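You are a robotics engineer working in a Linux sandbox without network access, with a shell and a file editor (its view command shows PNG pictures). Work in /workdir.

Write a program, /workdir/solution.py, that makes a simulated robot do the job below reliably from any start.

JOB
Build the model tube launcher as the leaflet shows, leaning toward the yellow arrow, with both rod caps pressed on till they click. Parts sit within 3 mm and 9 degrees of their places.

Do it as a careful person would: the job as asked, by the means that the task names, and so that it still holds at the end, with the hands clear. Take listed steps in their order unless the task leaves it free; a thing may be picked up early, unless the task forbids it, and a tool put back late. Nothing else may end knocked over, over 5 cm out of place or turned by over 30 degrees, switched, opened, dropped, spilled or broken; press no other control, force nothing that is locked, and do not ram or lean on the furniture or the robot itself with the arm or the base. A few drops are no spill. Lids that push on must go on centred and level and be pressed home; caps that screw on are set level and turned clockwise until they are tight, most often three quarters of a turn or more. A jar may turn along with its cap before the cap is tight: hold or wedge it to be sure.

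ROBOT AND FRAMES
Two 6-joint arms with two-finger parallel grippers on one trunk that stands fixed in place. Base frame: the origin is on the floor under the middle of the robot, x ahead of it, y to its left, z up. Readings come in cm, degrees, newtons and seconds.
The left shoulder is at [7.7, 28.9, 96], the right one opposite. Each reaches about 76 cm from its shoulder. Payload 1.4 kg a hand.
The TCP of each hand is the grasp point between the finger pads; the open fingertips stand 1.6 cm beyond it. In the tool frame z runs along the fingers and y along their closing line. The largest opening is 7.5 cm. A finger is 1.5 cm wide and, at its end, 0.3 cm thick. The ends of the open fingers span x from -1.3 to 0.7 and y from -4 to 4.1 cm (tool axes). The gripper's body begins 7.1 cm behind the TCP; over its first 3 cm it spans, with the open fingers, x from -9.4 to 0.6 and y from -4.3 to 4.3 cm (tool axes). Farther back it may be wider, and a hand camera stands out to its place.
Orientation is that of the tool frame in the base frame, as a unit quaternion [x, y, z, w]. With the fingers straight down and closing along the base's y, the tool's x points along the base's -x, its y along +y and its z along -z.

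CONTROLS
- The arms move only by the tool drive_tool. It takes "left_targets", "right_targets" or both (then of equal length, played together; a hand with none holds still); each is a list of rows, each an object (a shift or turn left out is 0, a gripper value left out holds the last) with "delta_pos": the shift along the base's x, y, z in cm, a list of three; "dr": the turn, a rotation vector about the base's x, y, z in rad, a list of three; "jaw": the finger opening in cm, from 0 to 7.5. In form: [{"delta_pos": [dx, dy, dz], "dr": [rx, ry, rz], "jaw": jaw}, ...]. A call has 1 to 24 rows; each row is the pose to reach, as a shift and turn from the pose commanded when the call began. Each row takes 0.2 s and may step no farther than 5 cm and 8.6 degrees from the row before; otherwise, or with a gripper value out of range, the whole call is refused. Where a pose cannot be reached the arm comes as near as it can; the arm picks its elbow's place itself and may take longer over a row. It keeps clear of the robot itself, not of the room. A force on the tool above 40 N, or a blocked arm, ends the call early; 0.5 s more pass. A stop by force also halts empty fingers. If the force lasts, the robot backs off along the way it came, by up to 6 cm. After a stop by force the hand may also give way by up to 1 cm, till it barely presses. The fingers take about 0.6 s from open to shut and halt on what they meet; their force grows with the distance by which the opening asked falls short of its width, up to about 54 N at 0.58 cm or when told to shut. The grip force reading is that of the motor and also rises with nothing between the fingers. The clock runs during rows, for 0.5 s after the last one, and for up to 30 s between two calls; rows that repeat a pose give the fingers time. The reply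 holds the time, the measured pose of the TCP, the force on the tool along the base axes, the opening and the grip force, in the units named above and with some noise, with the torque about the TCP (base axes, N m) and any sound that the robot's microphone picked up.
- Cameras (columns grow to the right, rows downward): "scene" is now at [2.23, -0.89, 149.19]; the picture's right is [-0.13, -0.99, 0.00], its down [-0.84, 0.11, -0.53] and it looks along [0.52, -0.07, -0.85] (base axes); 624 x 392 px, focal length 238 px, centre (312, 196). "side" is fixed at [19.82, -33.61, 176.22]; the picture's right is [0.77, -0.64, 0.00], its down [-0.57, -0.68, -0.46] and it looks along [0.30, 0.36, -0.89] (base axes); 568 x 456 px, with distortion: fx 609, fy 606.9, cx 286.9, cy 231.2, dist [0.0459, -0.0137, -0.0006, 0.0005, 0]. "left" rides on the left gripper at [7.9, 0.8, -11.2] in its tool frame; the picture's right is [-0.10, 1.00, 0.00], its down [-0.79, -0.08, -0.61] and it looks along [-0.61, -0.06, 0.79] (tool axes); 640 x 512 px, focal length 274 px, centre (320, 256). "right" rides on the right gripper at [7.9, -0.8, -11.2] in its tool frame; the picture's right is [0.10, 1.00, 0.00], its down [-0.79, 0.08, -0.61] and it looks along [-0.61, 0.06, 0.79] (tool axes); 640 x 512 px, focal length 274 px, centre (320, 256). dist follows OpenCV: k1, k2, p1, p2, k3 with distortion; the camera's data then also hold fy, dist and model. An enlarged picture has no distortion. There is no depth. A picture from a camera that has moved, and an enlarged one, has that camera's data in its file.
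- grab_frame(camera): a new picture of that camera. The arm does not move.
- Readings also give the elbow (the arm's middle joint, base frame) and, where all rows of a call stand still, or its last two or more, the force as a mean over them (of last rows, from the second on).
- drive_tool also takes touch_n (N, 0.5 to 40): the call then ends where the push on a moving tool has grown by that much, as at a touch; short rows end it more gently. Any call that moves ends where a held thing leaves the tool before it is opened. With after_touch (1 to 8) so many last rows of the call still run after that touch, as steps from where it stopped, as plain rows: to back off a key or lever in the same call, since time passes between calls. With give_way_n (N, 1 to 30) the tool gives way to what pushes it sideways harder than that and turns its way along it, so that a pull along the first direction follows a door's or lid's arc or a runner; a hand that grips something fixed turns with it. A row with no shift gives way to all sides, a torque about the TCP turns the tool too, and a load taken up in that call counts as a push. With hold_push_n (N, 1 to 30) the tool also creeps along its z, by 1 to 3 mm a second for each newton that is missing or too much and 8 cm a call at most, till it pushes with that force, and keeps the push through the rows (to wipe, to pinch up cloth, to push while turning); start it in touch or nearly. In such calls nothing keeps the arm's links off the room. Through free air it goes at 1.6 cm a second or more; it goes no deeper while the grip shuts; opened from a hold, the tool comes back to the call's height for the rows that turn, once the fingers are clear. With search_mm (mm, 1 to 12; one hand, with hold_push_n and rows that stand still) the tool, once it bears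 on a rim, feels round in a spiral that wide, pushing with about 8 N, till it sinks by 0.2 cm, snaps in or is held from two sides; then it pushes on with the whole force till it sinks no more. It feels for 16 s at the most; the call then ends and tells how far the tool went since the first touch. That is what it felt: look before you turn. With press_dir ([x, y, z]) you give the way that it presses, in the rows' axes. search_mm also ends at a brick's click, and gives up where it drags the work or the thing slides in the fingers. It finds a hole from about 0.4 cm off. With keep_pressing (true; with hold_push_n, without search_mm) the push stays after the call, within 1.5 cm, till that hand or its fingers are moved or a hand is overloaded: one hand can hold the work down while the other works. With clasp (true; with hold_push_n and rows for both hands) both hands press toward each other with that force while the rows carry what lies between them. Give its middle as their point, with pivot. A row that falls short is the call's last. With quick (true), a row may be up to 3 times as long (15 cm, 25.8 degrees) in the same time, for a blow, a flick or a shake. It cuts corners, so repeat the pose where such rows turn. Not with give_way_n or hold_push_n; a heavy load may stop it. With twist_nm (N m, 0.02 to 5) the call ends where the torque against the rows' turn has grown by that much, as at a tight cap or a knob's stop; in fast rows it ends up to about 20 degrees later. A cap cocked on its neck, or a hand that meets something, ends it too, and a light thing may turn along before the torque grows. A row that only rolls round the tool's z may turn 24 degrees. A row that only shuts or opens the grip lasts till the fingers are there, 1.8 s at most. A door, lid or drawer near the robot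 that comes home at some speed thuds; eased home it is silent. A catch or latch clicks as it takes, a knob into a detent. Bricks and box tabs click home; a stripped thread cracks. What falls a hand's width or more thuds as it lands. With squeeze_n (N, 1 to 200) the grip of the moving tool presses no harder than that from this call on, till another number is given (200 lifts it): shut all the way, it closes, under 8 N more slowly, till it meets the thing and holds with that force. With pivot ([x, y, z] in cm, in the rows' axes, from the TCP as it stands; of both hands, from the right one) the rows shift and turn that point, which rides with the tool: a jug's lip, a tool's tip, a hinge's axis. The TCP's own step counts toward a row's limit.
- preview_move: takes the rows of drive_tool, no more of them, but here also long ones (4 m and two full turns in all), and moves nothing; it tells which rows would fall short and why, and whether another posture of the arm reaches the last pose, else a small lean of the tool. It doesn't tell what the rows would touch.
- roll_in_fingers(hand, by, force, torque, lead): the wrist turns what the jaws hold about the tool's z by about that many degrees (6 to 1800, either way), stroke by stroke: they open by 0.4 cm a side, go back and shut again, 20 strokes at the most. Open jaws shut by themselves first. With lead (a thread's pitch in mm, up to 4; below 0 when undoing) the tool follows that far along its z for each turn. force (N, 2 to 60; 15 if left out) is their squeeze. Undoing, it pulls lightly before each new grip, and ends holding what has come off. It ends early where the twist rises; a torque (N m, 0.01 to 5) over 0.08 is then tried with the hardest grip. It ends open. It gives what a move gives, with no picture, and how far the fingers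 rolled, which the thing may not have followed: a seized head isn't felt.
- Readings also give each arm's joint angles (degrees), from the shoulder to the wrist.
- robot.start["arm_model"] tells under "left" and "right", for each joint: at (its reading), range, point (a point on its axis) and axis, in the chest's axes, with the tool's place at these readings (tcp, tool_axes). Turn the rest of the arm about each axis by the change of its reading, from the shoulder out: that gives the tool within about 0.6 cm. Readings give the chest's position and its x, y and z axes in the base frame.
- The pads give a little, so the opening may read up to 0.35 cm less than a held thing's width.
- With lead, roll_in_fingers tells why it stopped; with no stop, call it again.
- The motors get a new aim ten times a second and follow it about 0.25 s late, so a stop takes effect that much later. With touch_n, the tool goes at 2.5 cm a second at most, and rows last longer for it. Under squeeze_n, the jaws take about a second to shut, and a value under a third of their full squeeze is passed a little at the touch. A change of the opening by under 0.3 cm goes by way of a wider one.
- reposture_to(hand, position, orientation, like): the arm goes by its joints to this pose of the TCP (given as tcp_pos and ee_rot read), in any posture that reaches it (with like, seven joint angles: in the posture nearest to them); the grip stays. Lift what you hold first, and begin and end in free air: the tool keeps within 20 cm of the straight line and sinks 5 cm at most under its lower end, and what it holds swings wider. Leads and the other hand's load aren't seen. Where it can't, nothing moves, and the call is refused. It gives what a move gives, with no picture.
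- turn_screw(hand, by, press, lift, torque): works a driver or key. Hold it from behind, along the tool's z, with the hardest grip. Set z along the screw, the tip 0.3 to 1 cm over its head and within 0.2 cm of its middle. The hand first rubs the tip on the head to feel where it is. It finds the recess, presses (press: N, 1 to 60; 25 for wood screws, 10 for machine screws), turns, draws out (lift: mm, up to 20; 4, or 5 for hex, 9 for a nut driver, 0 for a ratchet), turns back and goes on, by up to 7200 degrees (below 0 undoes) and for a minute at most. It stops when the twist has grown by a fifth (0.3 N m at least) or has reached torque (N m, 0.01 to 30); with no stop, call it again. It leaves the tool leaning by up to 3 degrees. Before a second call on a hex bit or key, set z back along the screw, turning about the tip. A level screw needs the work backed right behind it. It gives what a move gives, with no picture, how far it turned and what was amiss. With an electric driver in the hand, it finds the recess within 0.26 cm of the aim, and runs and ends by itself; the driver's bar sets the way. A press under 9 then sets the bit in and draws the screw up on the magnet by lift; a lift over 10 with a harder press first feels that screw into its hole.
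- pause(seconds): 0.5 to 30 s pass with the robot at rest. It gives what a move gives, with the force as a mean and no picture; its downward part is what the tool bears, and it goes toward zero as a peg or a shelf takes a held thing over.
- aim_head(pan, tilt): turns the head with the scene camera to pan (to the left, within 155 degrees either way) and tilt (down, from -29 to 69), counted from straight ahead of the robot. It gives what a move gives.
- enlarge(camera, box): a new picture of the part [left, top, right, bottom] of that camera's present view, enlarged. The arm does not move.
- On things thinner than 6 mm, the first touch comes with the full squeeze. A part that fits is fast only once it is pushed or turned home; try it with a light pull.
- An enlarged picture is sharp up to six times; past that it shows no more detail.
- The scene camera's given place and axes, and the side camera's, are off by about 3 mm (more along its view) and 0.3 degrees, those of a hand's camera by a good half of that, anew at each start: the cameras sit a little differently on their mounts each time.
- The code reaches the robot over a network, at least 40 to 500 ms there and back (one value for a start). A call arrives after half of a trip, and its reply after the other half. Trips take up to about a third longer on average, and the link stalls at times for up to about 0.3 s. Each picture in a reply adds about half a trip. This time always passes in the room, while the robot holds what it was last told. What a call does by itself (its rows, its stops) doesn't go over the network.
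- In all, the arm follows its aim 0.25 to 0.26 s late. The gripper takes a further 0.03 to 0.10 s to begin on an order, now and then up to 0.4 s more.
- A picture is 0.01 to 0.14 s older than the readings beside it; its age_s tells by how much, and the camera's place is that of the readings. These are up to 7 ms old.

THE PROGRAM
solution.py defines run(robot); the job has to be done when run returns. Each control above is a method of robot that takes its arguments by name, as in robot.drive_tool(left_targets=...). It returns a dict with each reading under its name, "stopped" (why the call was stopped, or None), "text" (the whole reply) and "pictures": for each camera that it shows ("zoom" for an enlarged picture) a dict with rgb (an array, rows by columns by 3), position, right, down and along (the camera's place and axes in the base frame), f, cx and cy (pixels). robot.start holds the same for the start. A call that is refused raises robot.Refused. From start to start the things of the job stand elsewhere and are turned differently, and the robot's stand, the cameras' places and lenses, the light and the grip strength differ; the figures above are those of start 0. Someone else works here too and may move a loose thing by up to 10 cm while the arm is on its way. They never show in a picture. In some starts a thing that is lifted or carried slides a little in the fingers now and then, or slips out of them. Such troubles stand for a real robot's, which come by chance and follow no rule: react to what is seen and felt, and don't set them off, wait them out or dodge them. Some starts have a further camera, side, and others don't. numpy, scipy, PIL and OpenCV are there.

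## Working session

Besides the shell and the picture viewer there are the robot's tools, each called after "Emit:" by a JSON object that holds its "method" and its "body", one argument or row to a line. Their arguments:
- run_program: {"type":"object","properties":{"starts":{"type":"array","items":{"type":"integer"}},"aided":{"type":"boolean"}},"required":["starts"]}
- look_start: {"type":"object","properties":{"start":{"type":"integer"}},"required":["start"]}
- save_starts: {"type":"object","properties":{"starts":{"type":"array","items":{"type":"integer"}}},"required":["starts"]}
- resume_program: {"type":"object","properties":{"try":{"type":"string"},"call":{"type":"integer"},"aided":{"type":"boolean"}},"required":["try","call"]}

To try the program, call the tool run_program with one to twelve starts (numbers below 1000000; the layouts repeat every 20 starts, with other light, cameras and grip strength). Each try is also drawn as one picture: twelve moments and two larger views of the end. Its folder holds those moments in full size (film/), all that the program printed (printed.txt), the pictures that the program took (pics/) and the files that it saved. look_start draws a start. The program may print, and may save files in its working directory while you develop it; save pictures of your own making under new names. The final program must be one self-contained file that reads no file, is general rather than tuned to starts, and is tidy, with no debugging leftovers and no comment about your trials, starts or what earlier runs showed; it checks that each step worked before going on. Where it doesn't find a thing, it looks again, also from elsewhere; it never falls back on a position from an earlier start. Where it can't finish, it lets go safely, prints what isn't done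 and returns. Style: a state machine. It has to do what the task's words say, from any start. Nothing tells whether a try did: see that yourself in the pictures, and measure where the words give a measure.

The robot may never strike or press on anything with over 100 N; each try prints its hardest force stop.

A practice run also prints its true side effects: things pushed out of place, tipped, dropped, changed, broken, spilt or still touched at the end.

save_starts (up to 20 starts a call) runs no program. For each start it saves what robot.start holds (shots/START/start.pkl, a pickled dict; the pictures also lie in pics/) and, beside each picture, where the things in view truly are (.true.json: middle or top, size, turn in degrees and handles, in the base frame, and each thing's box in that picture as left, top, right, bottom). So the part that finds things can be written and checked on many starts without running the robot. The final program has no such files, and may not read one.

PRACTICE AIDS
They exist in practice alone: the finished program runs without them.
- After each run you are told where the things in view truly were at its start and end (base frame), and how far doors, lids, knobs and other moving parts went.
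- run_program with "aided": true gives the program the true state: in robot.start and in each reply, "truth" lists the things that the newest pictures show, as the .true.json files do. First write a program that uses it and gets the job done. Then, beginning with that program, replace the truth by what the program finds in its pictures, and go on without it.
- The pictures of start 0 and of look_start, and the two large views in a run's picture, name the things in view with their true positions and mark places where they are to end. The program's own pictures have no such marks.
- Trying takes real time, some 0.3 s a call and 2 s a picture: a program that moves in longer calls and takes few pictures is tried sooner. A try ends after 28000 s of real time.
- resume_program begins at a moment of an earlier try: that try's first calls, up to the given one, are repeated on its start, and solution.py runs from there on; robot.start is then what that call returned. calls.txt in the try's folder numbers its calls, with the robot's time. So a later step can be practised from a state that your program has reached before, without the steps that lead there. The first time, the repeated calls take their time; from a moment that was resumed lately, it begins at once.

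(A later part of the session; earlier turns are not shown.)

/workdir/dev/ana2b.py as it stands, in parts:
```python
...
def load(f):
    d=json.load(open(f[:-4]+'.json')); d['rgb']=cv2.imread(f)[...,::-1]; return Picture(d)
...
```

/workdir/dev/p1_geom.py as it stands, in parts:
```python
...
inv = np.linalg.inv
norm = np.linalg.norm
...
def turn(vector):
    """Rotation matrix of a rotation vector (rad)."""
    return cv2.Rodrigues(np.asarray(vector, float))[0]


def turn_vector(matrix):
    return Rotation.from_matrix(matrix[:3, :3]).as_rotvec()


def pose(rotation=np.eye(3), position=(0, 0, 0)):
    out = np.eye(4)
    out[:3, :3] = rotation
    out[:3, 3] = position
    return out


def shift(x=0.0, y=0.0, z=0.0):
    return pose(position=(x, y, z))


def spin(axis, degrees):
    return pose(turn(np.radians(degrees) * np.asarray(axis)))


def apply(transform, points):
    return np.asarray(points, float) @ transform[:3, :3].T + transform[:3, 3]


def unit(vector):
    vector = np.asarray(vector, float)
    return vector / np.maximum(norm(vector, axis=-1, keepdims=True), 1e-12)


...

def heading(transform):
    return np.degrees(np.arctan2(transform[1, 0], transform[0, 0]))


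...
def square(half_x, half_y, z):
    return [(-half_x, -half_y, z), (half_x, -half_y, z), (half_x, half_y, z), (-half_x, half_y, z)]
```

View /workdir/pics/m0.png

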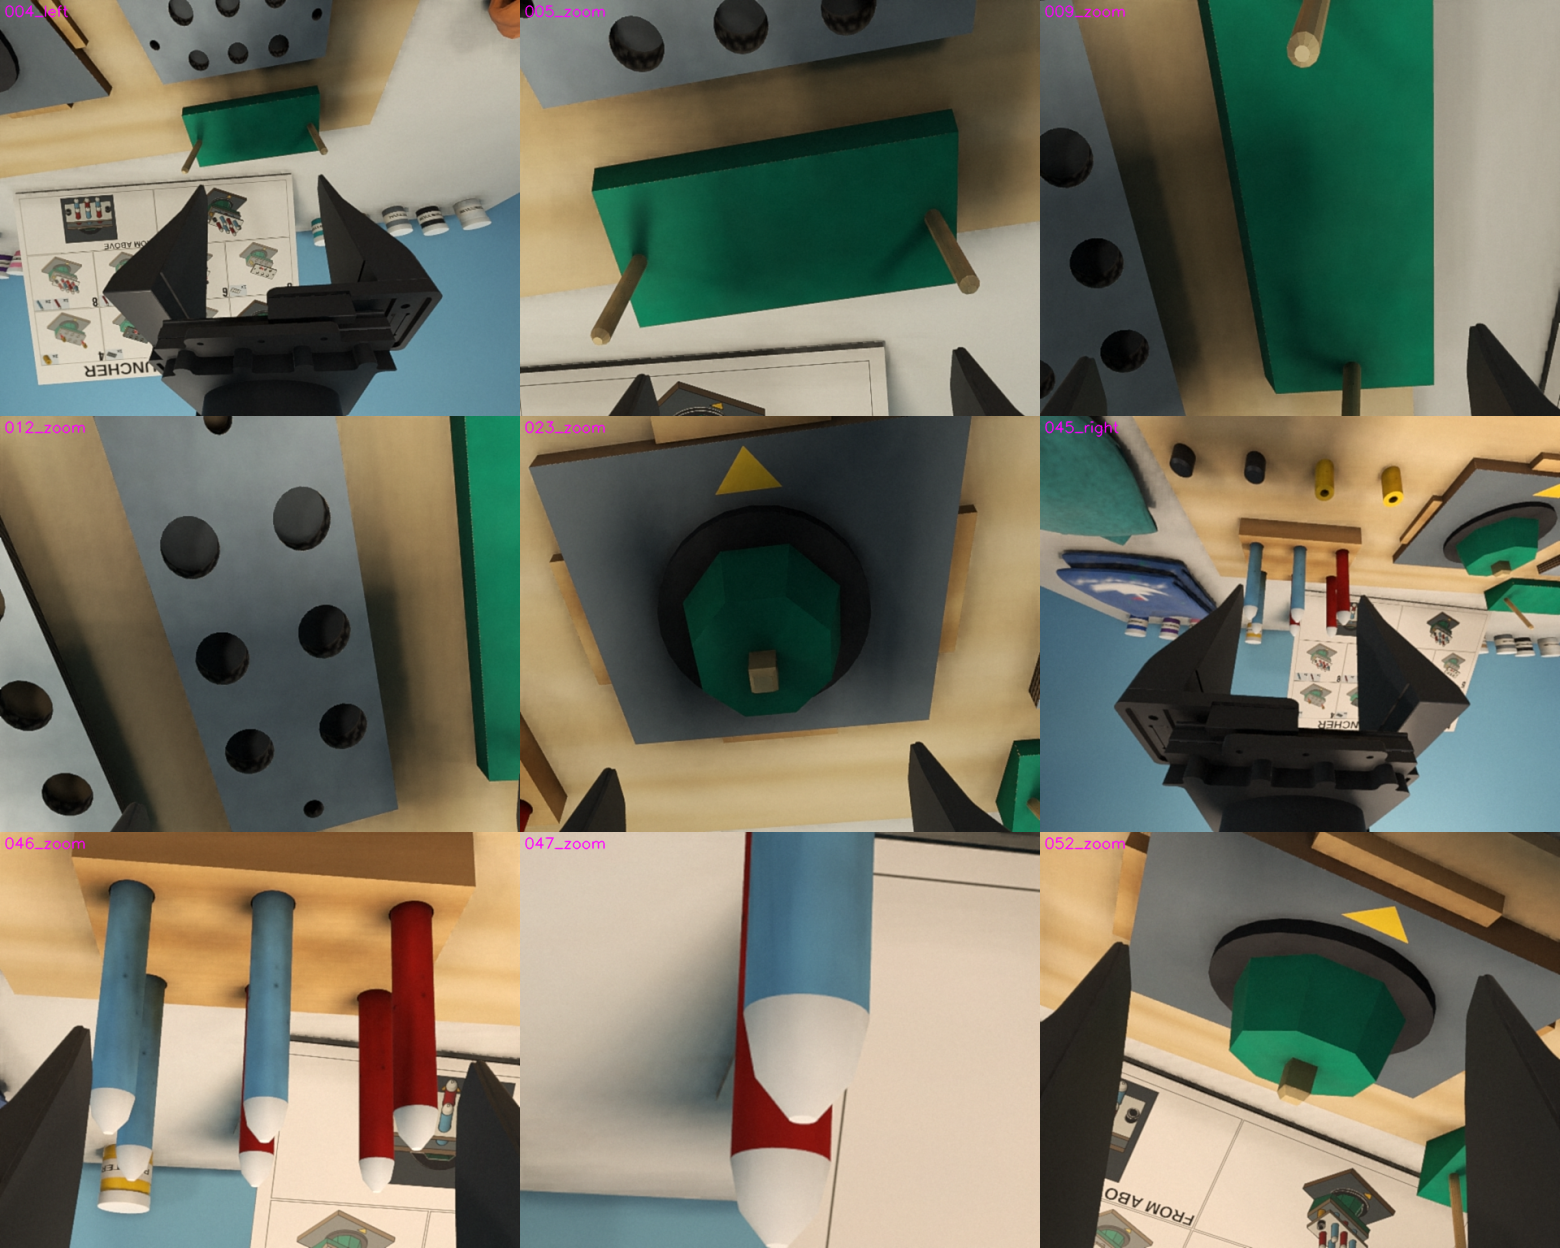

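View /workdir/pics/m1.png

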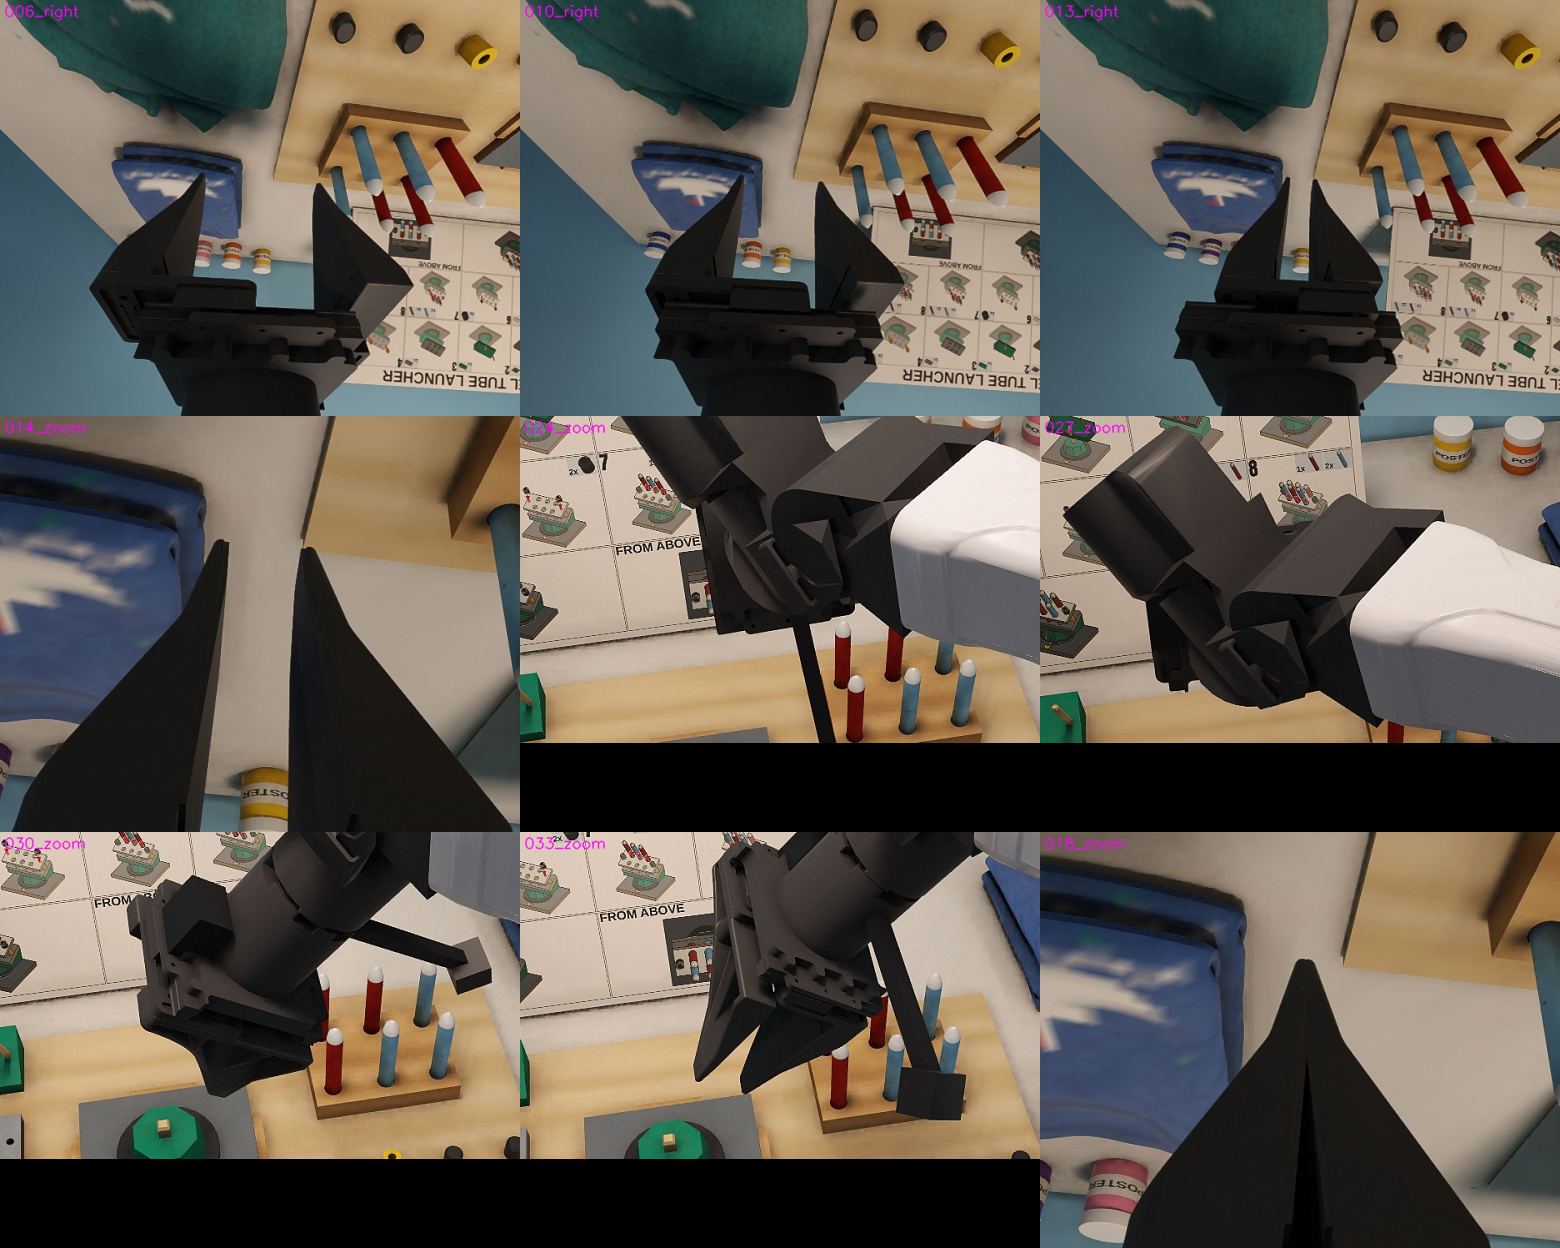

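View /workdir/pics/leaf.png

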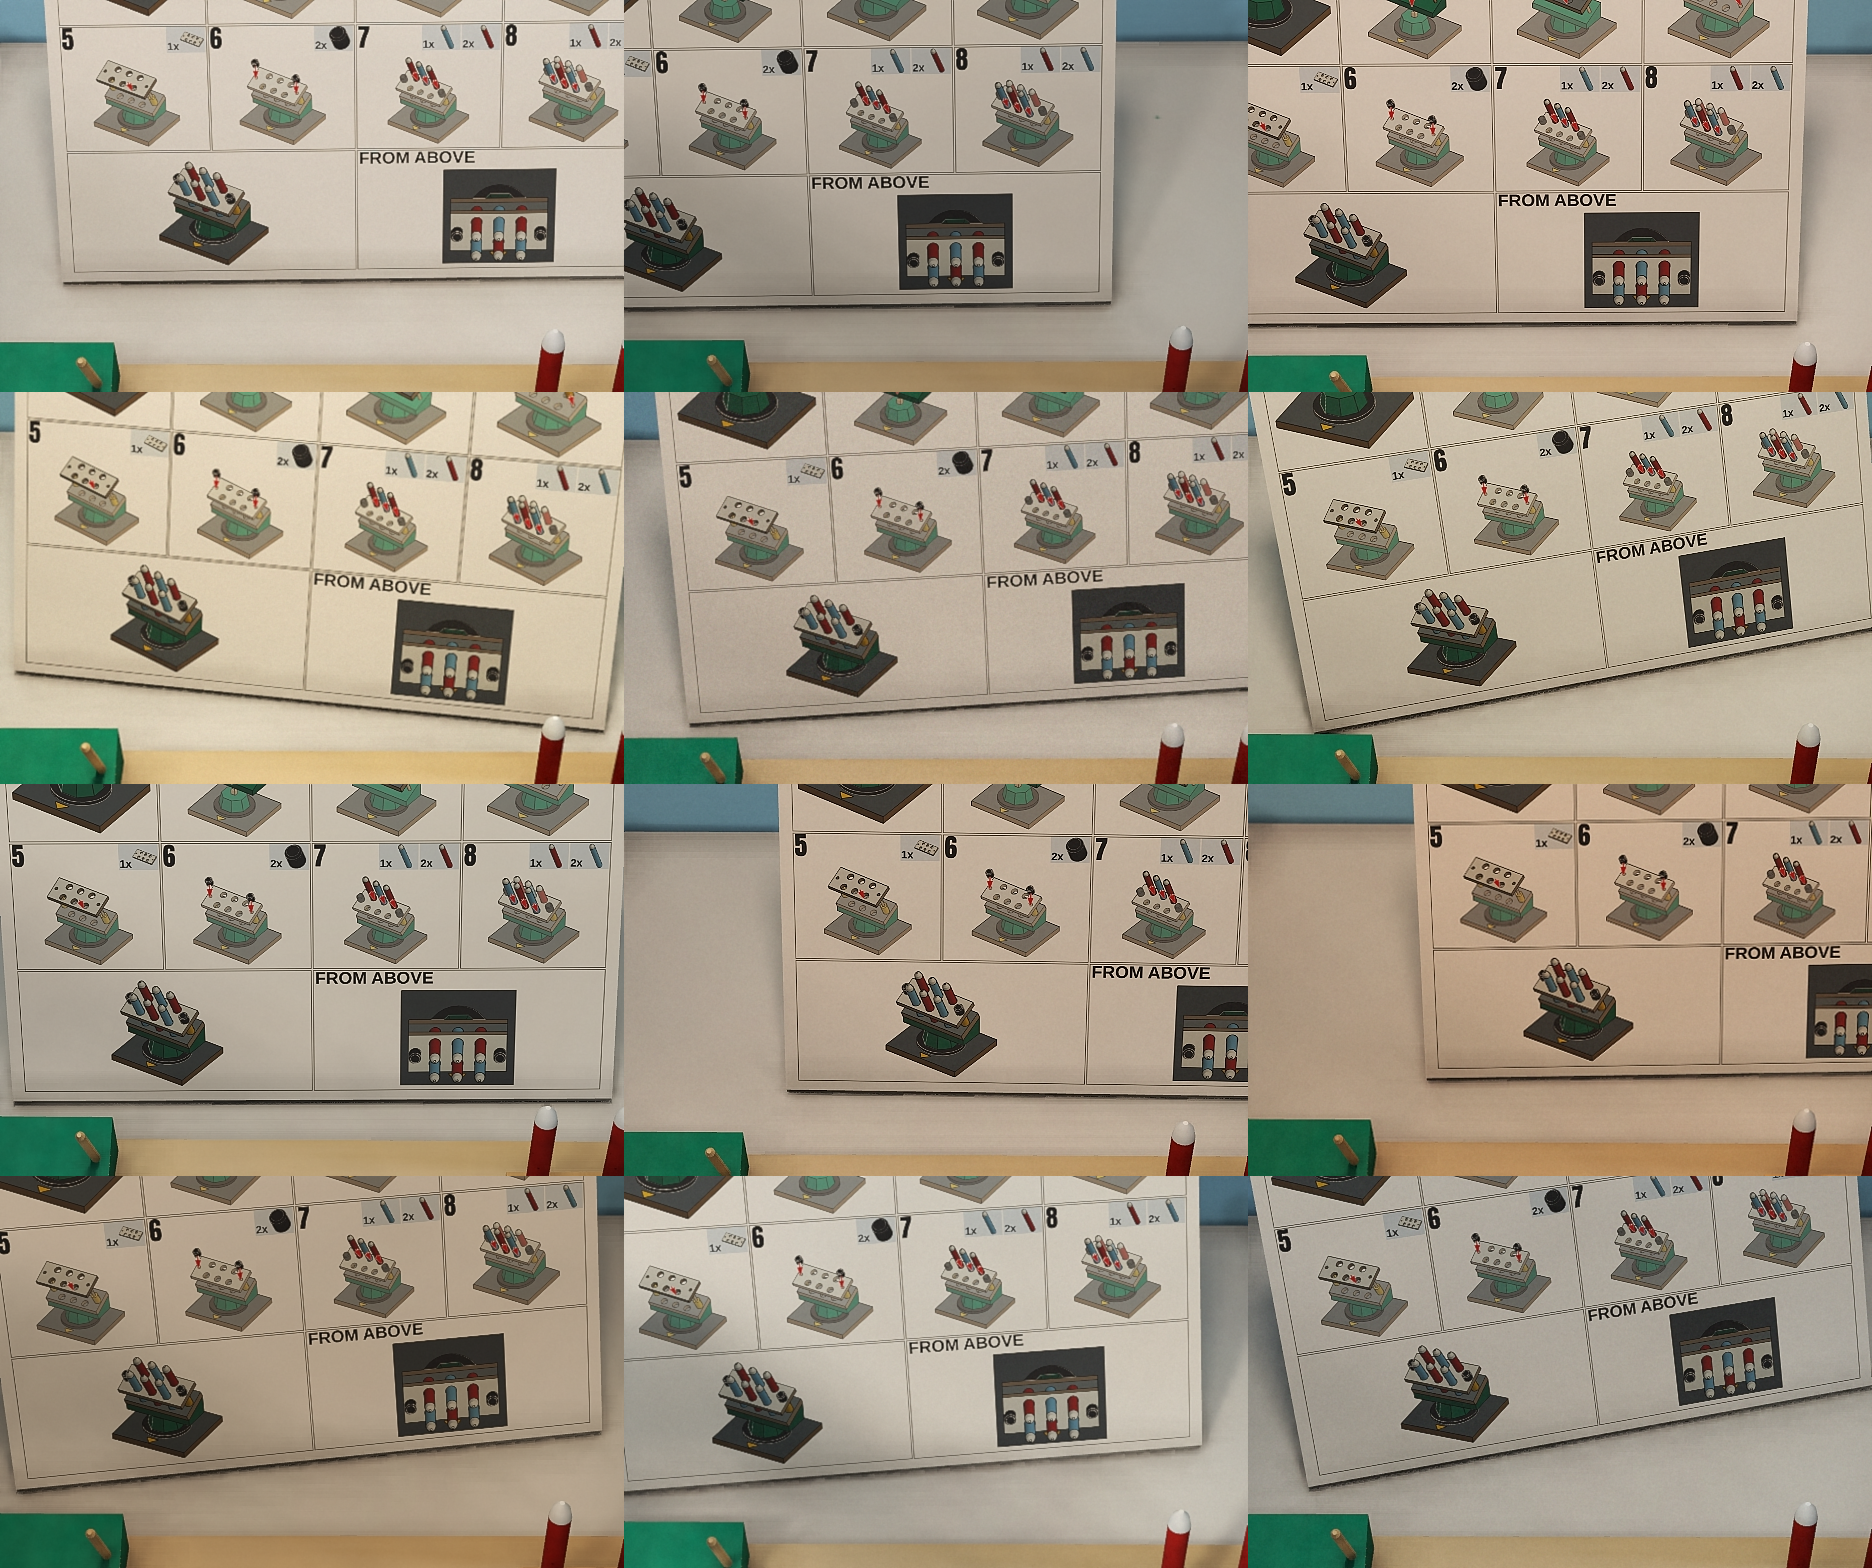

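```bash
cd /workdir; cat > dev/p4_arm.py <<'EOF'
# ---------------------------------------------------------------- arms

class Trouble(Exception):
    """A step did not go as it should."""


class Arm:
    """One arm, steered joint by joint so that the friction of each joint is allowed for.

    A joint comes to rest short of its order: by centre + band when it went up, by
    centre - band when it went down. Both numbers are learnt from every free move.
    """
    JOINTS = [0, 1, 3, 4, 5, 6]
    BAND = np.array([0.38, 1.8, 0.95, 1.2, 1.2, 0.7])
    SCATTER = np.array([0.06, 0.15, 0.15, 0.1, 0.1, 0.1])

    def __init__(self, robot, side):
        self.robot, self.side = robot, side
        model = robot.start['arm_model'][side]
        chest = pose(np.transpose(robot.start['chest axes']), robot.start['chest position'])
        self.zero = np.array(model['at'])[self.JOINTS]
        self.limits = np.array(model['range'])[self.JOINTS]
        self.pivots = apply(chest, np.array(model['point'])[self.JOINTS])
        self.axes = unit(np.array(model['axis'])[self.JOINTS] @ chest[:3, :3].T)
        self.home = chest @ pose(Rotation.from_matrix(np.transpose(model['tool_axes'])).as_matrix(), model['tcp'])
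        self.read(robot.start)
        self.order = self.q.copy()
        self.friction = np.column_stack([np.zeros(6), self.BAND])
        self.doubt = np.array([np.diag([0.7, 0.15 * band]) ** 2 for band in self.BAND])

    def chain(self, q):
        """The tool's pose at these joint angles, and its shift and turn (rad) per degree of each."""
        frame, pivots, axes = np.eye(4), [], []
        for pivot, axis, change in zip(self.pivots, self.axes, q - self.zero):
            pivots.append(apply(frame, pivot))
            axes.append(frame[:3, :3] @ axis)
            rotation = turn(axis * np.radians(change))
            frame = frame @ pose(rotation, pivot - rotation @ pivot)
        tool = frame @ self.home
        return tool, np.radians(np.vstack([np.cross(axes, tool[:3, 3] - pivots).T, np.transpose(axes)]))

    def solve(self, goal, q=None):
        """Joint angles for a pose of the tool, or None if it is out of reach."""
        q = np.array(self.q if q is None else q)
        scale = np.array([1, 1, 1, 20, 20, 20])
        for _ in range(60):
            tool, rates = self.chain(q)
            error, rates = difference(goal, tool) * scale, rates * scale[:, None]
            if norm(error) < 0.002:
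                inside = np.all((q > self.limits[:, 0] + 2) & (q < self.limits[:, 1] - 2))
                return q if inside else None
            step = np.linalg.solve(rates.T @ rates + 1e-4 * np.eye(6), rates.T @ error)
            q += step * min(1, 15 / np.abs(step).max())
        return None

    def read(self, reply):
        self.reply = reply
        q = np.array(reply[self.side + '_joint angles'])[self.JOINTS]
        told = pose(Rotation.from_quat(reply[self.side + '_ee_rot']).as_matrix(), reply[self.side + '_tcp_pos'])
        tool, rates = self.chain(q)
        weight = np.array([4, 4, 4, 50, 50, 50])
        rates = rates * weight[:, None]
        self.q = q + np.linalg.solve(rates.T @ rates + np.eye(6), rates.T @ (difference(told, tool) * weight))
        self.tool = self.chain(self.q)[0]
        self.opening = reply[self.side + '_opening']

    def play(self, orders, jaw=None, **options):
        """Sends joint orders, one to a row; steps too long for a row are split."""
        steps, last = [], self.order
        for order in orders:
            gap = difference(self.chain(order)[0], self.chain(last)[0])
            count = int(max(norm(gap[:3]) / 4.5, np.degrees(norm(gap[3:])) / 8)) + 1
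            steps += list(np.linspace(last, order, count + 1)[1:])
            last = order
        for batch in np.array_split(steps, (len(steps) + 23) // 24):
            start = self.chain(self.order)[0]
            gaps = [difference(self.chain(order)[0], start) for order in batch]
            rows = [{'delta_pos': gap[:3].tolist(), 'dr': gap[3:].tolist()} for gap in gaps]
            if jaw is not None:
                rows[0]['jaw'] = float(jaw)
            self.read(self.robot.drive_tool(**{self.side + '_targets': rows}, **options))
            self.order = batch[-1]

    def follow(self, legs, least=0.08, learn=True, **options):
        """Goes along legs, each a list of joint angles, leading each joint by its friction."""
        centre, band = self.friction.T
        orders, start, last = [], self.q, self.q
        for leg in legs:
            path = np.vstack([last, leg])
            moving = np.ptp(path, axis=0) > least
            ways = np.sign(np.diff(path, axis=0)) * moving
            orders.append(last + centre + 0.9 * band * ways[0])
            orders += list(np.where(moving, path[1:], last) + centre + band * ways)
            last = np.where(moving, path[-1], last)
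        self.play(orders + orders[-1:], **options)
        travel = np.abs(self.q - start).max()
        self.doubt += np.diag([0.04 + 0.02 * travel, 0.003 * travel]) ** 2
        if learn:
            self.learn(ways[-1])

    def learn(self, ways):
        for j in np.flatnonzero(ways):
            row = np.array([1, ways[j]])
            gain = self.doubt[j] @ row / (row @ self.doubt[j] @ row + self.SCATTER[j] ** 2)
            self.friction[j] += gain * (self.order[j] - self.q[j] - row @ self.friction[j])
            self.doubt[j] -= np.outer(gain, row @ self.doubt[j])

    def line(self, goal, start=None, pace=3.0):
        """Joint angles along the straight way to goal, at about pace cm a row, easing to a stop."""
        q = self.q if start is None else start
        tool = self.chain(q)[0]
        gap = difference(goal, tool)
        rows = max(norm(gap[:3]), np.degrees(norm(gap[3:])) / 2) / pace
        count = int(1.5 * rows) + 2
        path = []
        for share in np.sin(np.arange(1, count + 1) / count * np.pi / 2):
            q = self.solve(pose(turn(share * gap[3:]) @ tool[:3, :3], tool[:3, 3] + share * gap[:3]), q)
            if q is None:
                raise Trouble(f'the {self.side} arm cannot reach its goal')
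            path.append(q)
        return path

    def move(self, goal, pace=3.0, **options):
        self.follow([self.line(goal, pace=pace)], **options)


EOF
python3 - <<'EOF'
import re
s=open('/workdir/dev/p1_geom.py').read()
s=s.replace('''def heading(transform):''','''def difference(goal, start):
    """The shift and the rotation vector, in the outer frame, that lead from start to goal."""
    return np.r_[goal[:3, 3] - start[:3, 3], turn_vector(goal[:3, :3] @ start[:3, :3].T)]


def heading(transform):''')
open('/workdir/dev/p1_geom.py','w').write(s)
EOF
cat > dev/exp5.py <<'EOF'
DOWN=pose(np.diag([-1.,1,-1]))
def run(robot):
    import pickle
    np.set_printoptions(precision=2,suppress=True,linewidth=150)
    rng=np.random.default_rng(1); out=[]
    L=Arm(robot,'left'); A=Arm(robot,'right')
    def rec(tag,goal):
        out.append(dict(tag=tag,goal=goal,qg=A.solve(goal),q=A.q.copy(),order=A.order.copy(),tool=A.tool.copy(),fr=A.friction.copy(),clock=A.reply['clock']))
    try:
        L.move(shift(25,45,102)@DOWN)
        G=shift(45,-2.6,91)@spin(Y,-25)@DOWN
        A.move(G@shift(z=-8)); rec('far',G@shift(z=-8)); A.move(G); rec('near',G)
        for k in range(8):
            g=G@shift(*rng.normal(0,.3,3)); A.move(g); rec('direct',g)
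        s=np.sign(A.solve(G@shift(z=1))-A.solve(G))
        for n,back in((3,1.0),(8,1.0),(2,.5)):
            for k in range(8):
                g=G@shift(*rng.normal(0,.15,3)); q=A.solve(g); b=q-back*s
                A.follow([[b,b],list(np.linspace(b,q,n+1)[1:])]); rec(f're{n}',g)
        for step in(1.,.5,.25):
            A.move(G@shift(z=-6)); A.move(G@shift(z=-4))
            for k in range(1,7):
                g=G@shift(z=-4+step*k); A.move(g,pace=.5); rec(f'st{step}',g)
    finally: pickle.dump(out,open('exp.pkl','wb'))
EOF
cat dev/p1_geom.py dev/p4_arm.py dev/exp5.py > solution.py
cat > dev/fake.py <<'EOF'
import pickle,sys,numpy as np
sys.path.insert(0,'/workdir')
import solution as S
class R:
    start=pickle.load(open('/workdir/shots/0/start.pkl','rb'))
    def drive_tool(s,**k): return s.start
import os; os.chdir('/tmp')
S.run(R())
print('ok')
EOF
python3 dev/fake.py
```

```text
ok
```

Emit:
{"method": "run_program", "body": {
  "starts": [0,1,2]
}}

```text
start 0: the program ran to its end; ended at 127 s after 60 calls; force stops 0; side effects: none; picture: runs/010_start0/film.png
truly, at the start (base frame, cm): launcher cradle middle [59.6, 22.0, 78.4], turned -90.0 degrees; breech plate middle [51.9, 22.0, 75.5], turned -90.0 degrees; spacer middle [44.0, -10.0, 76.1], turned -90.0 degrees; spacer middle [44.0, -15.5, 76.1], turned -90.0 degrees; guide plate middle [43.1, 22.0, 75.3], turned -90.0 degrees; red launch tube middle [58.0, -12.0, 80.3], turned -90.0 degrees; blue launch tube middle [58.0, -21.6, 80.3], turned -90.0 degrees; red launch tube middle [58.0, -16.8, 80.3], turned -90.0 degrees; blue launch tube middle [52.0, -16.8, 80.3], turned -90.0 degrees; red launch tube middle [52.0, -12.0, 80.3], turned -90.0 degrees; blue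 launch tube middle [52.0, -21.6, 80.3], turned -90.0 degrees; rod cap middle [44.0, -21.0, 75.6], turned -90.0 degrees; rod cap middle [44.0, -26.5, 75.6], turned -90.0 degrees; launcher mount middle [48.5, 3.0, 77.7], turned -90.0 degrees; launcher board middle [51.5, 3.0, 75.5], turned -90.0 degrees; teal t-shirt middle [44.8, -40.5, 76.2], its own corners (two of the hem, then the upper outer ends) [[49.9, -38.2, 74.3], [44.4, -41.1, 74.2], [41.6, -34.3, 74.1], [49.2, -52.0, 74.1]], the middle of its top edge [40.3, -44.0, 74.2], 22% lying open
truly, at the end (base frame, cm): launcher cradle middle [59.6, 22.0, 78.4], turned -90.0 degrees; breech plate middle [51.9, 22.0, 75.5], turned -90.0 degrees; spacer middle [44.0, -10.0, 76.1], turned -90.0 degrees; spacer middle [44.0, -15.5, 76.1], turned -90.0 degrees; guide plate middle [43.1, 22.0, 75.3], turned -90.0 degrees; red launch tube middle [58.0, -12.0, 80.3], turned -90.0 degrees; blue launch tube middle [58.0, -21.6, 80.3], turned -90.0 degrees; red launch tube middle [58.0, -16.8, 80.3], turned -90.0 degrees; blue launch tube middle [52.0, -16.8, 80.3], turned -90.0 degrees; red launch tube middle [52.0, -12.0, 80.3], turned -90.0 degrees; blue launch tube middle [52.0, -21.6, 80.3], turned -90.0 degrees; rod cap middle [44.0, -21.0, 75.6], turned -90.0 degrees; rod cap middle [44.0, -26.5, 75.6], turned -90.0 degrees; launcher mount middle [48.5, 3.0, 77.7], turned -90.0 degrees; launcher board middle [51.5, 3.0, 75.5], turned -90.0 degrees; orange t-shirt middle [46.7, 46.5, 76.5], its own corners (two of the hem, then the upper outer ends) [[45.2, 42.7, 74.2], [50.2, 46.7, 77.9], [57.4, 48.7, 75.8], [36.2, 41.3, 74.1]], the middle of its top edge [52.0, 58.4, 74.5], 22% lying open

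start 1: the program ran to its end; ended at 132 s after 59 calls; force stops 0; side effects: none; picture: runs/010_start1/film.png
truly, at the start (base frame, cm): launcher cradle middle [59.6, 22.0, 78.4], turned -90.0 degrees; breech plate middle [51.9, 22.0, 75.5], turned -90.0 degrees; spacer middle [44.0, -10.0, 76.1], turned -90.0 degrees; spacer middle [44.0, -15.5, 76.1], turned -90.0 degrees; guide plate middle [43.1, 22.0, 75.3], turned -90.0 degrees; red launch tube middle [58.0, -12.0, 80.3], turned -90.0 degrees; blue launch tube middle [58.0, -21.6, 80.3], turned -90.0 degrees; red launch tube middle [58.0, -16.8, 80.3], turned -90.0 degrees; blue launch tube middle [52.0, -16.8, 80.3], turned -90.0 degrees; red launch tube middle [52.0, -12.0, 80.3], turned -90.0 degrees; blue launch tube middle [52.0, -21.6, 80.3], turned -90.0 degrees; rod cap middle [44.0, -21.0, 75.6], turned -90.0 degrees; rod cap middle [44.0, -26.5, 75.6], turned -90.0 degrees; launcher mount middle [48.5, 3.0, 77.7], turned -90.0 degrees; teal t-shirt middle [44.8, -40.5, 76.2], its own corners (two of the hem, then the upper outer ends) [[49.9, -38.2, 74.3], [44.4, -41.1, 74.2], [41.6, -34.3, 74.1], [49.2, -52.0, 74.1]], the middle of its top edge [40.3, -44.0, 74.2], 22% lying open; launcher board middle [51.5, 3.0, 75.5], turned -90.0 degrees
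truly, at the end (base frame, cm): launcher cradle middle [59.6, 22.0, 78.4], turned -90.0 degrees; breech plate middle [51.9, 22.0, 75.5], turned -90.0 degrees; spacer middle [44.0, -10.0, 76.1], turned -90.0 degrees; spacer middle [44.0, -15.5, 76.1], turned -90.0 degrees; guide plate middle [43.1, 22.0, 75.3], turned -90.0 degrees; red launch tube middle [58.0, -12.0, 80.3], turned -90.0 degrees; blue launch tube middle [58.0, -21.6, 80.3], turned -90.0 degrees; red launch tube middle [58.0, -16.8, 80.3], turned -90.0 degrees; blue launch tube middle [52.0, -16.8, 80.3], turned -90.0 degrees; red launch tube middle [52.0, -12.0, 80.3], turned -90.0 degrees; blue launch tube middle [52.0, -21.6, 80.3], turned -90.0 degrees; rod cap middle [44.0, -21.0, 75.6], turned -90.0 degrees; rod cap middle [44.0, -26.5, 75.6], turned -90.0 degrees; launcher mount middle [48.5, 3.0, 77.7], turned -90.0 degrees; launcher board middle [51.5, 3.0, 75.5], turned -90.0 degrees; orange t-shirt middle [46.7, 46.5, 76.5], its own corners (two of the hem, then the upper outer ends) [[45.2, 42.7, 74.2], [50.2, 46.7, 77.9], [57.4, 48.7, 75.8], [36.2, 41.3, 74.1]], the middle of its top edge [52.0, 58.4, 74.5], 22% lying open

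start 2: the program ran to its end; ended at 126 s after 60 calls; force stops 0; side effects: none; picture: runs/010_start2/film.png
truly, at the start (base frame, cm): launcher cradle middle [59.6, 22.0, 78.4], turned -90.0 degrees; breech plate middle [51.9, 22.0, 75.5], turned -90.0 degrees; spacer middle [44.0, -10.0, 76.1], turned -90.0 degrees; spacer middle [44.0, -15.5, 76.1], turned -90.0 degrees; guide plate middle [43.1, 22.0, 75.3], turned -90.0 degrees; red launch tube middle [58.0, -12.0, 80.3], turned -90.0 degrees; blue launch tube middle [58.0, -21.6, 80.3], turned -90.0 degrees; red launch tube middle [58.0, -16.8, 80.3], turned -90.0 degrees; blue launch tube middle [52.0, -16.8, 80.3], turned -90.0 degrees; red launch tube middle [52.0, -12.0, 80.3], turned -90.0 degrees; blue launch tube middle [52.0, -21.6, 80.3], turned -90.0 degrees; rod cap middle [44.0, -21.0, 75.6], turned -90.0 degrees; rod cap middle [44.0, -26.5, 75.6], turned -90.0 degrees; launcher mount middle [48.5, 3.0, 77.7], turned -90.0 degrees; teal t-shirt middle [44.8, -40.5, 76.2], its own corners (two of the hem, then the upper outer ends) [[49.9, -38.2, 74.3], [44.4, -41.1, 74.2], [41.6, -34.3, 74.1], [49.2, -52.0, 74.1]], the middle of its top edge [40.3, -44.0, 74.2], 22% lying open; launcher board middle [51.5, 3.0, 75.5], turned -90.0 degrees
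truly, at the end (base frame, cm): launcher cradle middle [59.6, 22.0, 78.4], turned -90.0 degrees; breech plate middle [51.9, 22.0, 75.5], turned -90.0 degrees; spacer middle [44.0, -10.0, 76.1], turned -90.0 degrees; spacer middle [44.0, -15.5, 76.1], turned -90.0 degrees; guide plate middle [43.1, 22.0, 75.3], turned -90.0 degrees; red launch tube middle [58.0, -12.0, 80.3], turned -90.0 degrees; blue launch tube middle [58.0, -21.6, 80.3], turned -90.0 degrees; red launch tube middle [58.0, -16.8, 80.3], turned -90.0 degrees; blue launch tube middle [52.0, -16.8, 80.3], turned -90.0 degrees; red launch tube middle [52.0, -12.0, 80.3], turned -90.0 degrees; blue launch tube middle [52.0, -21.6, 80.3], turned -90.0 degrees; rod cap middle [44.0, -21.0, 75.6], turned -90.0 degrees; rod cap middle [44.0, -26.5, 75.6], turned -90.0 degrees; launcher mount middle [48.5, 3.0, 77.7], turned -90.0 degrees; launcher board middle [51.5, 3.0, 75.5], turned -90.0 degrees; orange t-shirt middle [46.7, 46.5, 76.5], its own corners (two of the hem, then the upper outer ends) [[45.2, 42.7, 74.2], [50.2, 46.7, 77.9], [57.4, 48.7, 75.8], [36.2, 41.3, 74.1]], the middle of its top edge [52.0, 58.4, 74.5], 22% lying open
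```

```bash
cd /workdir; cat > dev/ana5.py <<'EOF'
import pickle,sys
from p1_geom import *
np.set_printoptions(precision=2,suppress=True,linewidth=170,sign=' ',floatmode='fixed')
for i,d in enumerate(sys.argv[1:]):
    out=pickle.load(open(d+'/exp.pkl','rb')); tags={}
    for r in out:
        e=difference(inv(r['goal'])@r['tool'],np.eye(4)); tags.setdefault(r['tag'],[]).append(np.r_[e[:3]*10,r['q']-r['qg']])
        if i==0: print(f"{r['tag']:7s}",e[:3]*10,r['q']-r['qg'],r['order']-r['q'])
    print(d,out[-1]['fr'].T)
    for t,v in tags.items(): print(f'{t:7s}',np.sqrt(np.mean(np.square(v),0)))
EOF
cd dev; python3 ana5.py ../runs/010_start{0,1,2}
```

```text
far     [ 3.46 -1.52  4.31] [ 0.12  0.62  0.10  0.45  0.43  0.05] [ 0.26  1.17 -1.04  0.75  0.77  0.65]
near    [-2.44  2.36 -2.57] [-0.12 -0.29 -0.19 -0.28 -0.76  0.01] [-0.37  1.47  1.05 -1.34 -0.85 -0.76]
direct  [-1.03 -0.90  1.13] [-0.06  0.10  0.01 -0.19  0.36 -0.05] [ 0.36  1.32  0.06  1.01  0.59  0.70]
direct  [ 0.65 -1.41  0.33] [-0.10 -0.46  0.92 -0.65 -0.04 -0.14] [-0.26  1.84 -1.91  1.63 -0.85 -0.61]
direct  [ 0.57  0.88 -0.99] [ 0.15 -0.03 -0.11  0.18 -0.03 -0.10] [ 0.23 -1.98  1.06  1.17 -0.15  0.82]
direct  [-0.22 -1.07  1.71] [-0.16  0.34 -0.26  0.18  0.01 -0.07] [-0.17 -2.32  1.27 -1.43 -0.15  0.85]
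direct  [-2.01  1.71 -1.98] [ 0.11 -0.13 -0.29 -0.09  0.04 -0.01] [-0.03 -2.03 -1.40  1.33 -0.09 -0.62]
direct  [ 1.40 -0.45  1.13] [-0.00  0.00  0.33 -0.14 -0.05  0.03] [ 0.35 -2.11  0.83 -1.21 -0.14  0.79]
direct  [ 0.16  0.98 -0.22] [ 0.11 -0.05  0.07 -0.13  0.05  0.28] [-0.32  1.59 -1.68  1.46 -0.91 -0.91]
direct  [-3.18  1.92  0.06] [-0.03  0.37 -0.81 -0.04 -0.01 -0.05] [ 0.32  1.20 -0.83  0.13  0.61  0.75]
re3     [ 2.63  0.71  0.22] [ 0.17 -0.09  0.38 -0.05 -0.18 -0.03] [-0.45  1.50  0.82 -1.17 -0.71 -0.75]
re3     [ 1.45 -0.25  0.82] [ 0.04  0.03  0.22 -0.02 -0.02 -0.01] [-0.44  1.42  0.81 -1.16 -0.77 -0.75]
re3     [ 0.49 -0.76  0.92] [-0.06 -0.13  0.46 -0.35  0.06  0.20] [-0.36  1.57  0.48 -0.82 -0.84 -0.96]
re3     [ 1.21 -0.71  2.11] [-0.07  0.34 -0.08  0.17 -0.04  0.12] [-0.31  1.15  0.84 -1.16 -0.77 -0.98]
re3     [-0.76  0.69 -1.75] [ 0.12 -0.20 -0.06 -0.00  0.08 -0.24] [-0.45  1.56  0.85 -1.06 -0.88 -0.68]
re3     [-0.53 -0.09 -0.82] [-0.03 -0.14  0.03 -0.01 -0.01  0.11] [-0.38  1.58  0.78 -1.06 -0.82 -0.92]
re3     [ 0.88  0.83  0.42] [ 0.16  0.27 -0.31  0.31  0.12  0.15] [-0.55  1.21  1.11 -1.38 -0.95 -1.01]
re3     [-0.32 -0.39  0.00] [-0.04 -0.12  0.19 -0.19  0.05  0.05] [-0.44  1.52  0.70 -1.00 -0.93 -0.97]
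re8     [ 0.46  0.04  0.63] [ 0.02  0.02  0.14 -0.14 -0.01 -0.08] [-0.47  1.41  0.70 -0.98 -0.89 -0.86]
re8     [ 0.61 -1.18 -0.19] [-0.07 -0.22  0.37 -0.10 -0.05 -0.26] [-0.40  1.65  0.43 -0.96 -0.84 -0.65]
re8     [-0.34 -0.00 -0.14] [-0.07 -0.01 -0.05  0.03 -0.08  0.25] [-0.36  1.50  0.75 -1.06 -0.79 -1.06]
re8     [ 0.50  0.60 -0.52] [ 0.17  0.07 -0.18  0.22  0.15 -0.16] [-0.56  1.42  0.90 -1.26 -0.99 -0.76]
re8     [ 0.93  0.47  3.13] [-0.01  0.46 -0.07 -0.16 -0.02  0.22] [-0.47  1.00  0.83 -0.97 -0.88 -1.08]
re8     [-1.58 -0.09 -1.13] [-0.17 -0.21  0.01 -0.18 -0.34 -0.30] [-0.30  1.54  0.77 -0.88 -0.55 -0.64]
re8     [ 1.99  0.86  1.78] [ 0.18  0.25  0.10 -0.07  0.07  0.09] [-0.55  1.14  0.68 -0.92 -0.82 -0.91]
re8     [-1.29 -0.09 -1.94] [-0.02 -0.22 -0.12  0.14  0.07  0.18] [-0.46  1.54  0.87 -1.10 -0.85 -1.04]
re2     [ 0.11 -0.26 -0.41] [-0.00 -0.20  0.27 -0.18 -0.01 -0.13] [-0.47  1.58  0.52 -0.84 -0.79 -0.80]
re2     [ 0.52 -0.95  1.20] [-0.13  0.18 -0.04  0.11 -0.15 -0.20] [-0.33  1.26  0.75 -1.06 -0.65 -0.68]
re2     [-0.82  0.98 -2.19] [ 0.10 -0.06 -0.42  0.38 -0.03 -0.01] [-0.49  1.44  1.15 -1.37 -0.71 -0.79]
re2     [-0.44  0.90 -0.53] [ 0.08  0.12 -0.34  0.20  0.02  0.06] [-0.52  1.28  1.20 -1.36 -0.74 -0.85]
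re2     [-0.79 -1.94 -0.18] [-0.26 -0.15  0.12  0.03 -0.09 -0.12] [-0.23  1.51  0.84 -1.27 -0.64 -0.69]
re2     [-0.08 -0.40 -0.85] [ 0.00 -0.49  0.68 -0.53  0.06  0.05] [-0.35  1.90  0.24 -0.71 -0.76 -0.82]
re2     [-1.55 -0.17 -1.05] [-0.06  0.05 -0.42  0.29  0.09 -0.00] [-0.30  1.49  1.16 -1.33 -0.81 -0.79]
re2     [-0.50  0.03 -0.26] [ 0.02 -0.10  0.11 -0.17  0.10 -0.04] [-0.34  1.63  0.76 -0.99 -0.86 -0.75]
st1.0   [ 0.20 -0.59  0.76] [-0.02  0.11 -0.01  0.07  0.15  0.11] [-0.48  1.32  1.23 -1.48 -0.95 -0.99]
st1.0   [-0.28  0.17 -0.15] [ 0.04  0.16 -0.32  0.27  0.13  0.15] [-0.52  1.22  1.54 -1.72 -1.01 -1.10]
st1.0   [ 0.12 -0.57  0.66] [-0.02  0.26 -0.32  0.36  0.16  0.09] [-0.49  1.05  1.68 -1.95 -1.12 -1.11]
st1.0   [-0.41  0.20 -0.63] [-0.06 -0.37  0.50 -0.54 -0.25 -0.19] [-0.44  1.59  0.97 -1.22 -0.78 -0.88]
st1.0   [-1.91 -0.32 -0.53] [-0.13 -0.13 -0.01 -0.22  0.02 -0.08] [-0.32  1.51 -1.13 -1.24  0.58 -0.88]
st1.0   [ 2.31  0.66  0.10] [ 0.20 -0.04  0.26  0.04 -0.01  0.11] [-0.57  1.47  1.00 -1.39 -0.89 -1.03]
st0.5   [-0.56 -0.22  0.25] [-0.08 -0.06  0.12 -0.20 -0.03  0.05] [-0.36  1.43  1.11 -1.26  0.14 -0.85]
st0.5   [-0.29  0.14 -0.46] [ 0.00 -0.16  0.16 -0.17  0.01  0.12] [-0.39  1.55  1.02 -1.19  0.13 -0.94]
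st0.5   [ 2.52 -1.27  1.74] [ 0.04  0.15  0.25  0.19  0.11 -0.01] [-0.42  1.30  0.87 -1.48  0.07 -0.86]
st0.5   [ 0.29 -0.08  0.10] [ 0.03  0.08 -0.10  0.16  0.07  0.10] [-0.44  1.32 -0.06 -1.52 -0.70 -0.98]
st0.5   [-0.52  0.16  0.20] [-0.01  0.05 -0.07 -0.04  0.10  0.21] [-0.42  1.32  1.11 -1.39 -0.79 -1.13]
st0.5   [-0.44  0.89 -0.90] [ 0.13 -0.08 -0.05 -0.03  0.18  0.24] [-0.55  1.44  1.12 -1.38 -0.92 -1.25]
st0.25  [ 0.42 -0.44  0.68] [-0.04 -0.08  0.31 -0.20  0.02  0.19] [-0.40 -0.11  0.61 -0.98 -0.08  0.75]
st0.25  [-0.74  1.79 -0.87] [ 0.17  0.06 -0.30 -0.02  0.05 -0.01] [-0.15  1.42 -1.28 -1.06 -0.13 -0.79]
st0.25  [ 0.81  0.89  0.08] [ 0.11  0.09 -0.08  0.10 -0.05  0.14] [-0.52  1.36  0.94 -1.16 -0.84 -0.05]
st0.25  [-0.25 -0.84 -0.35] [-0.06  0.07 -0.24  0.34  0.06 -0.06] [-0.43  1.35  1.13 -1.44 -0.18 -0.73]
st0.25  [ 0.66  0.72 -1.31] [ 0.09  0.03 -0.30  0.44 -0.15  0.13] [-0.13  1.36  1.27 -1.68 -0.71 -0.06]
st0.25  [-1.18  0.25 -0.48] [-0.02 -0.11  0.03 -0.21  0.06  0.07] [-0.43  1.50  1.02 -1.18  0.67 -0.84]
../runs/010_start0 [[-0.05 -0.24 -0.13 -0.00 -0.05  0.01]
 [ 0.39  1.67  1.18  1.30  0.75  0.81]]
far     [ 3.46  1.52  4.31  0.12  0.62  0.10  0.45  0.43  0.05]
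near    [ 2.44  2.36  2.57  0.12  0.29  0.19  0.28  0.76  0.01]
direct  [ 1.50  1.25  1.15  0.10  0.25  0.47  0.27  0.13  0.12]
re3     [ 1.25  0.61  1.11  0.10  0.19  0.26  0.19  0.09  0.14]
re8     [ 1.12  0.58  1.53  0.11  0.23  0.17  0.14  0.14  0.21]
re2     [ 0.74  0.91  1.04  0.11  0.21  0.36  0.28  0.08  0.10]
st1.0   [ 1.24  0.46  0.54  0.10  0.21  0.29  0.30  0.15  0.13]
st0.5   [ 1.10  0.65  0.83  0.07  0.11  0.14  0.15  0.10  0.15]
st0.25  [ 0.74  0.95  0.74  0.10  0.08  0.24  0.26  0.08  0.12]
../runs/010_start1 [[-0.05 -0.40 -0.24  0.20  0.13 -0.10]
 [ 0.38  1.79  0.98  1.12  0.93  0.75]]
far     [ 1.13  0.15  3.89  0.03  0.51  0.08  0.14  0.23  0.13]
near    [ 0.96  1.09  2.28  0.11  0.17  0.29  0.23  0.60  0.19]
direct  [ 1.16  0.83  0.84  0.13  0.19  0.24  0.19  0.05  0.09]
re3     [ 0.84  0.68  0.76  0.13  0.09  0.35  0.25  0.21  0.13]
re8     [ 1.35  0.61  1.30  0.12  0.23  0.20  0.22  0.15  0.16]
re2     [ 1.13  0.71  1.64  0.07  0.28  0.33  0.31  0.10  0.11]
st1.0   [ 1.54  0.80  1.14  0.07  0.19  0.16  0.22  0.14  0.15]
st0.5   [ 0.73  0.40  1.42  0.05  0.23  0.22  0.16  0.12  0.10]
st0.25  [ 2.40  1.21  2.71  0.13  0.21  0.40  0.13  0.11  0.11]
../runs/010_start2 [[ 0.03 -0.32 -0.12  0.00  0.04 -0.17]
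 [ 0.37  1.79  1.14  1.34  1.09  0.62]]
far     [ 1.73  0.53  3.74  0.17  0.61  0.14  0.25  0.32  0.02]
near    [ 0.74  0.56  2.22  0.19  0.34  0.18  0.11  0.06  0.05]
direct  [ 1.04  0.63  0.53  0.11  0.17  0.38  0.38  0.13  0.08]
re3     [ 1.06  0.70  0.98  0.10  0.15  0.31  0.22  0.11  0.11]
re8     [ 0.89  0.38  1.25  0.07  0.17  0.19  0.14  0.12  0.13]
re2     [ 1.82  0.90  2.36  0.07  0.25  0.28  0.18  0.11  0.15]
st1.0   [ 1.24  1.01  0.95  0.07  0.17  0.24  0.25  0.17  0.11]
st0.5   [ 1.29  0.71  0.53  0.10  0.15  0.24  0.26  0.18  0.12]
st0.25  [ 0.33  1.13  1.21  0.09  0.18  0.19  0.27  0.14  0.07]
```

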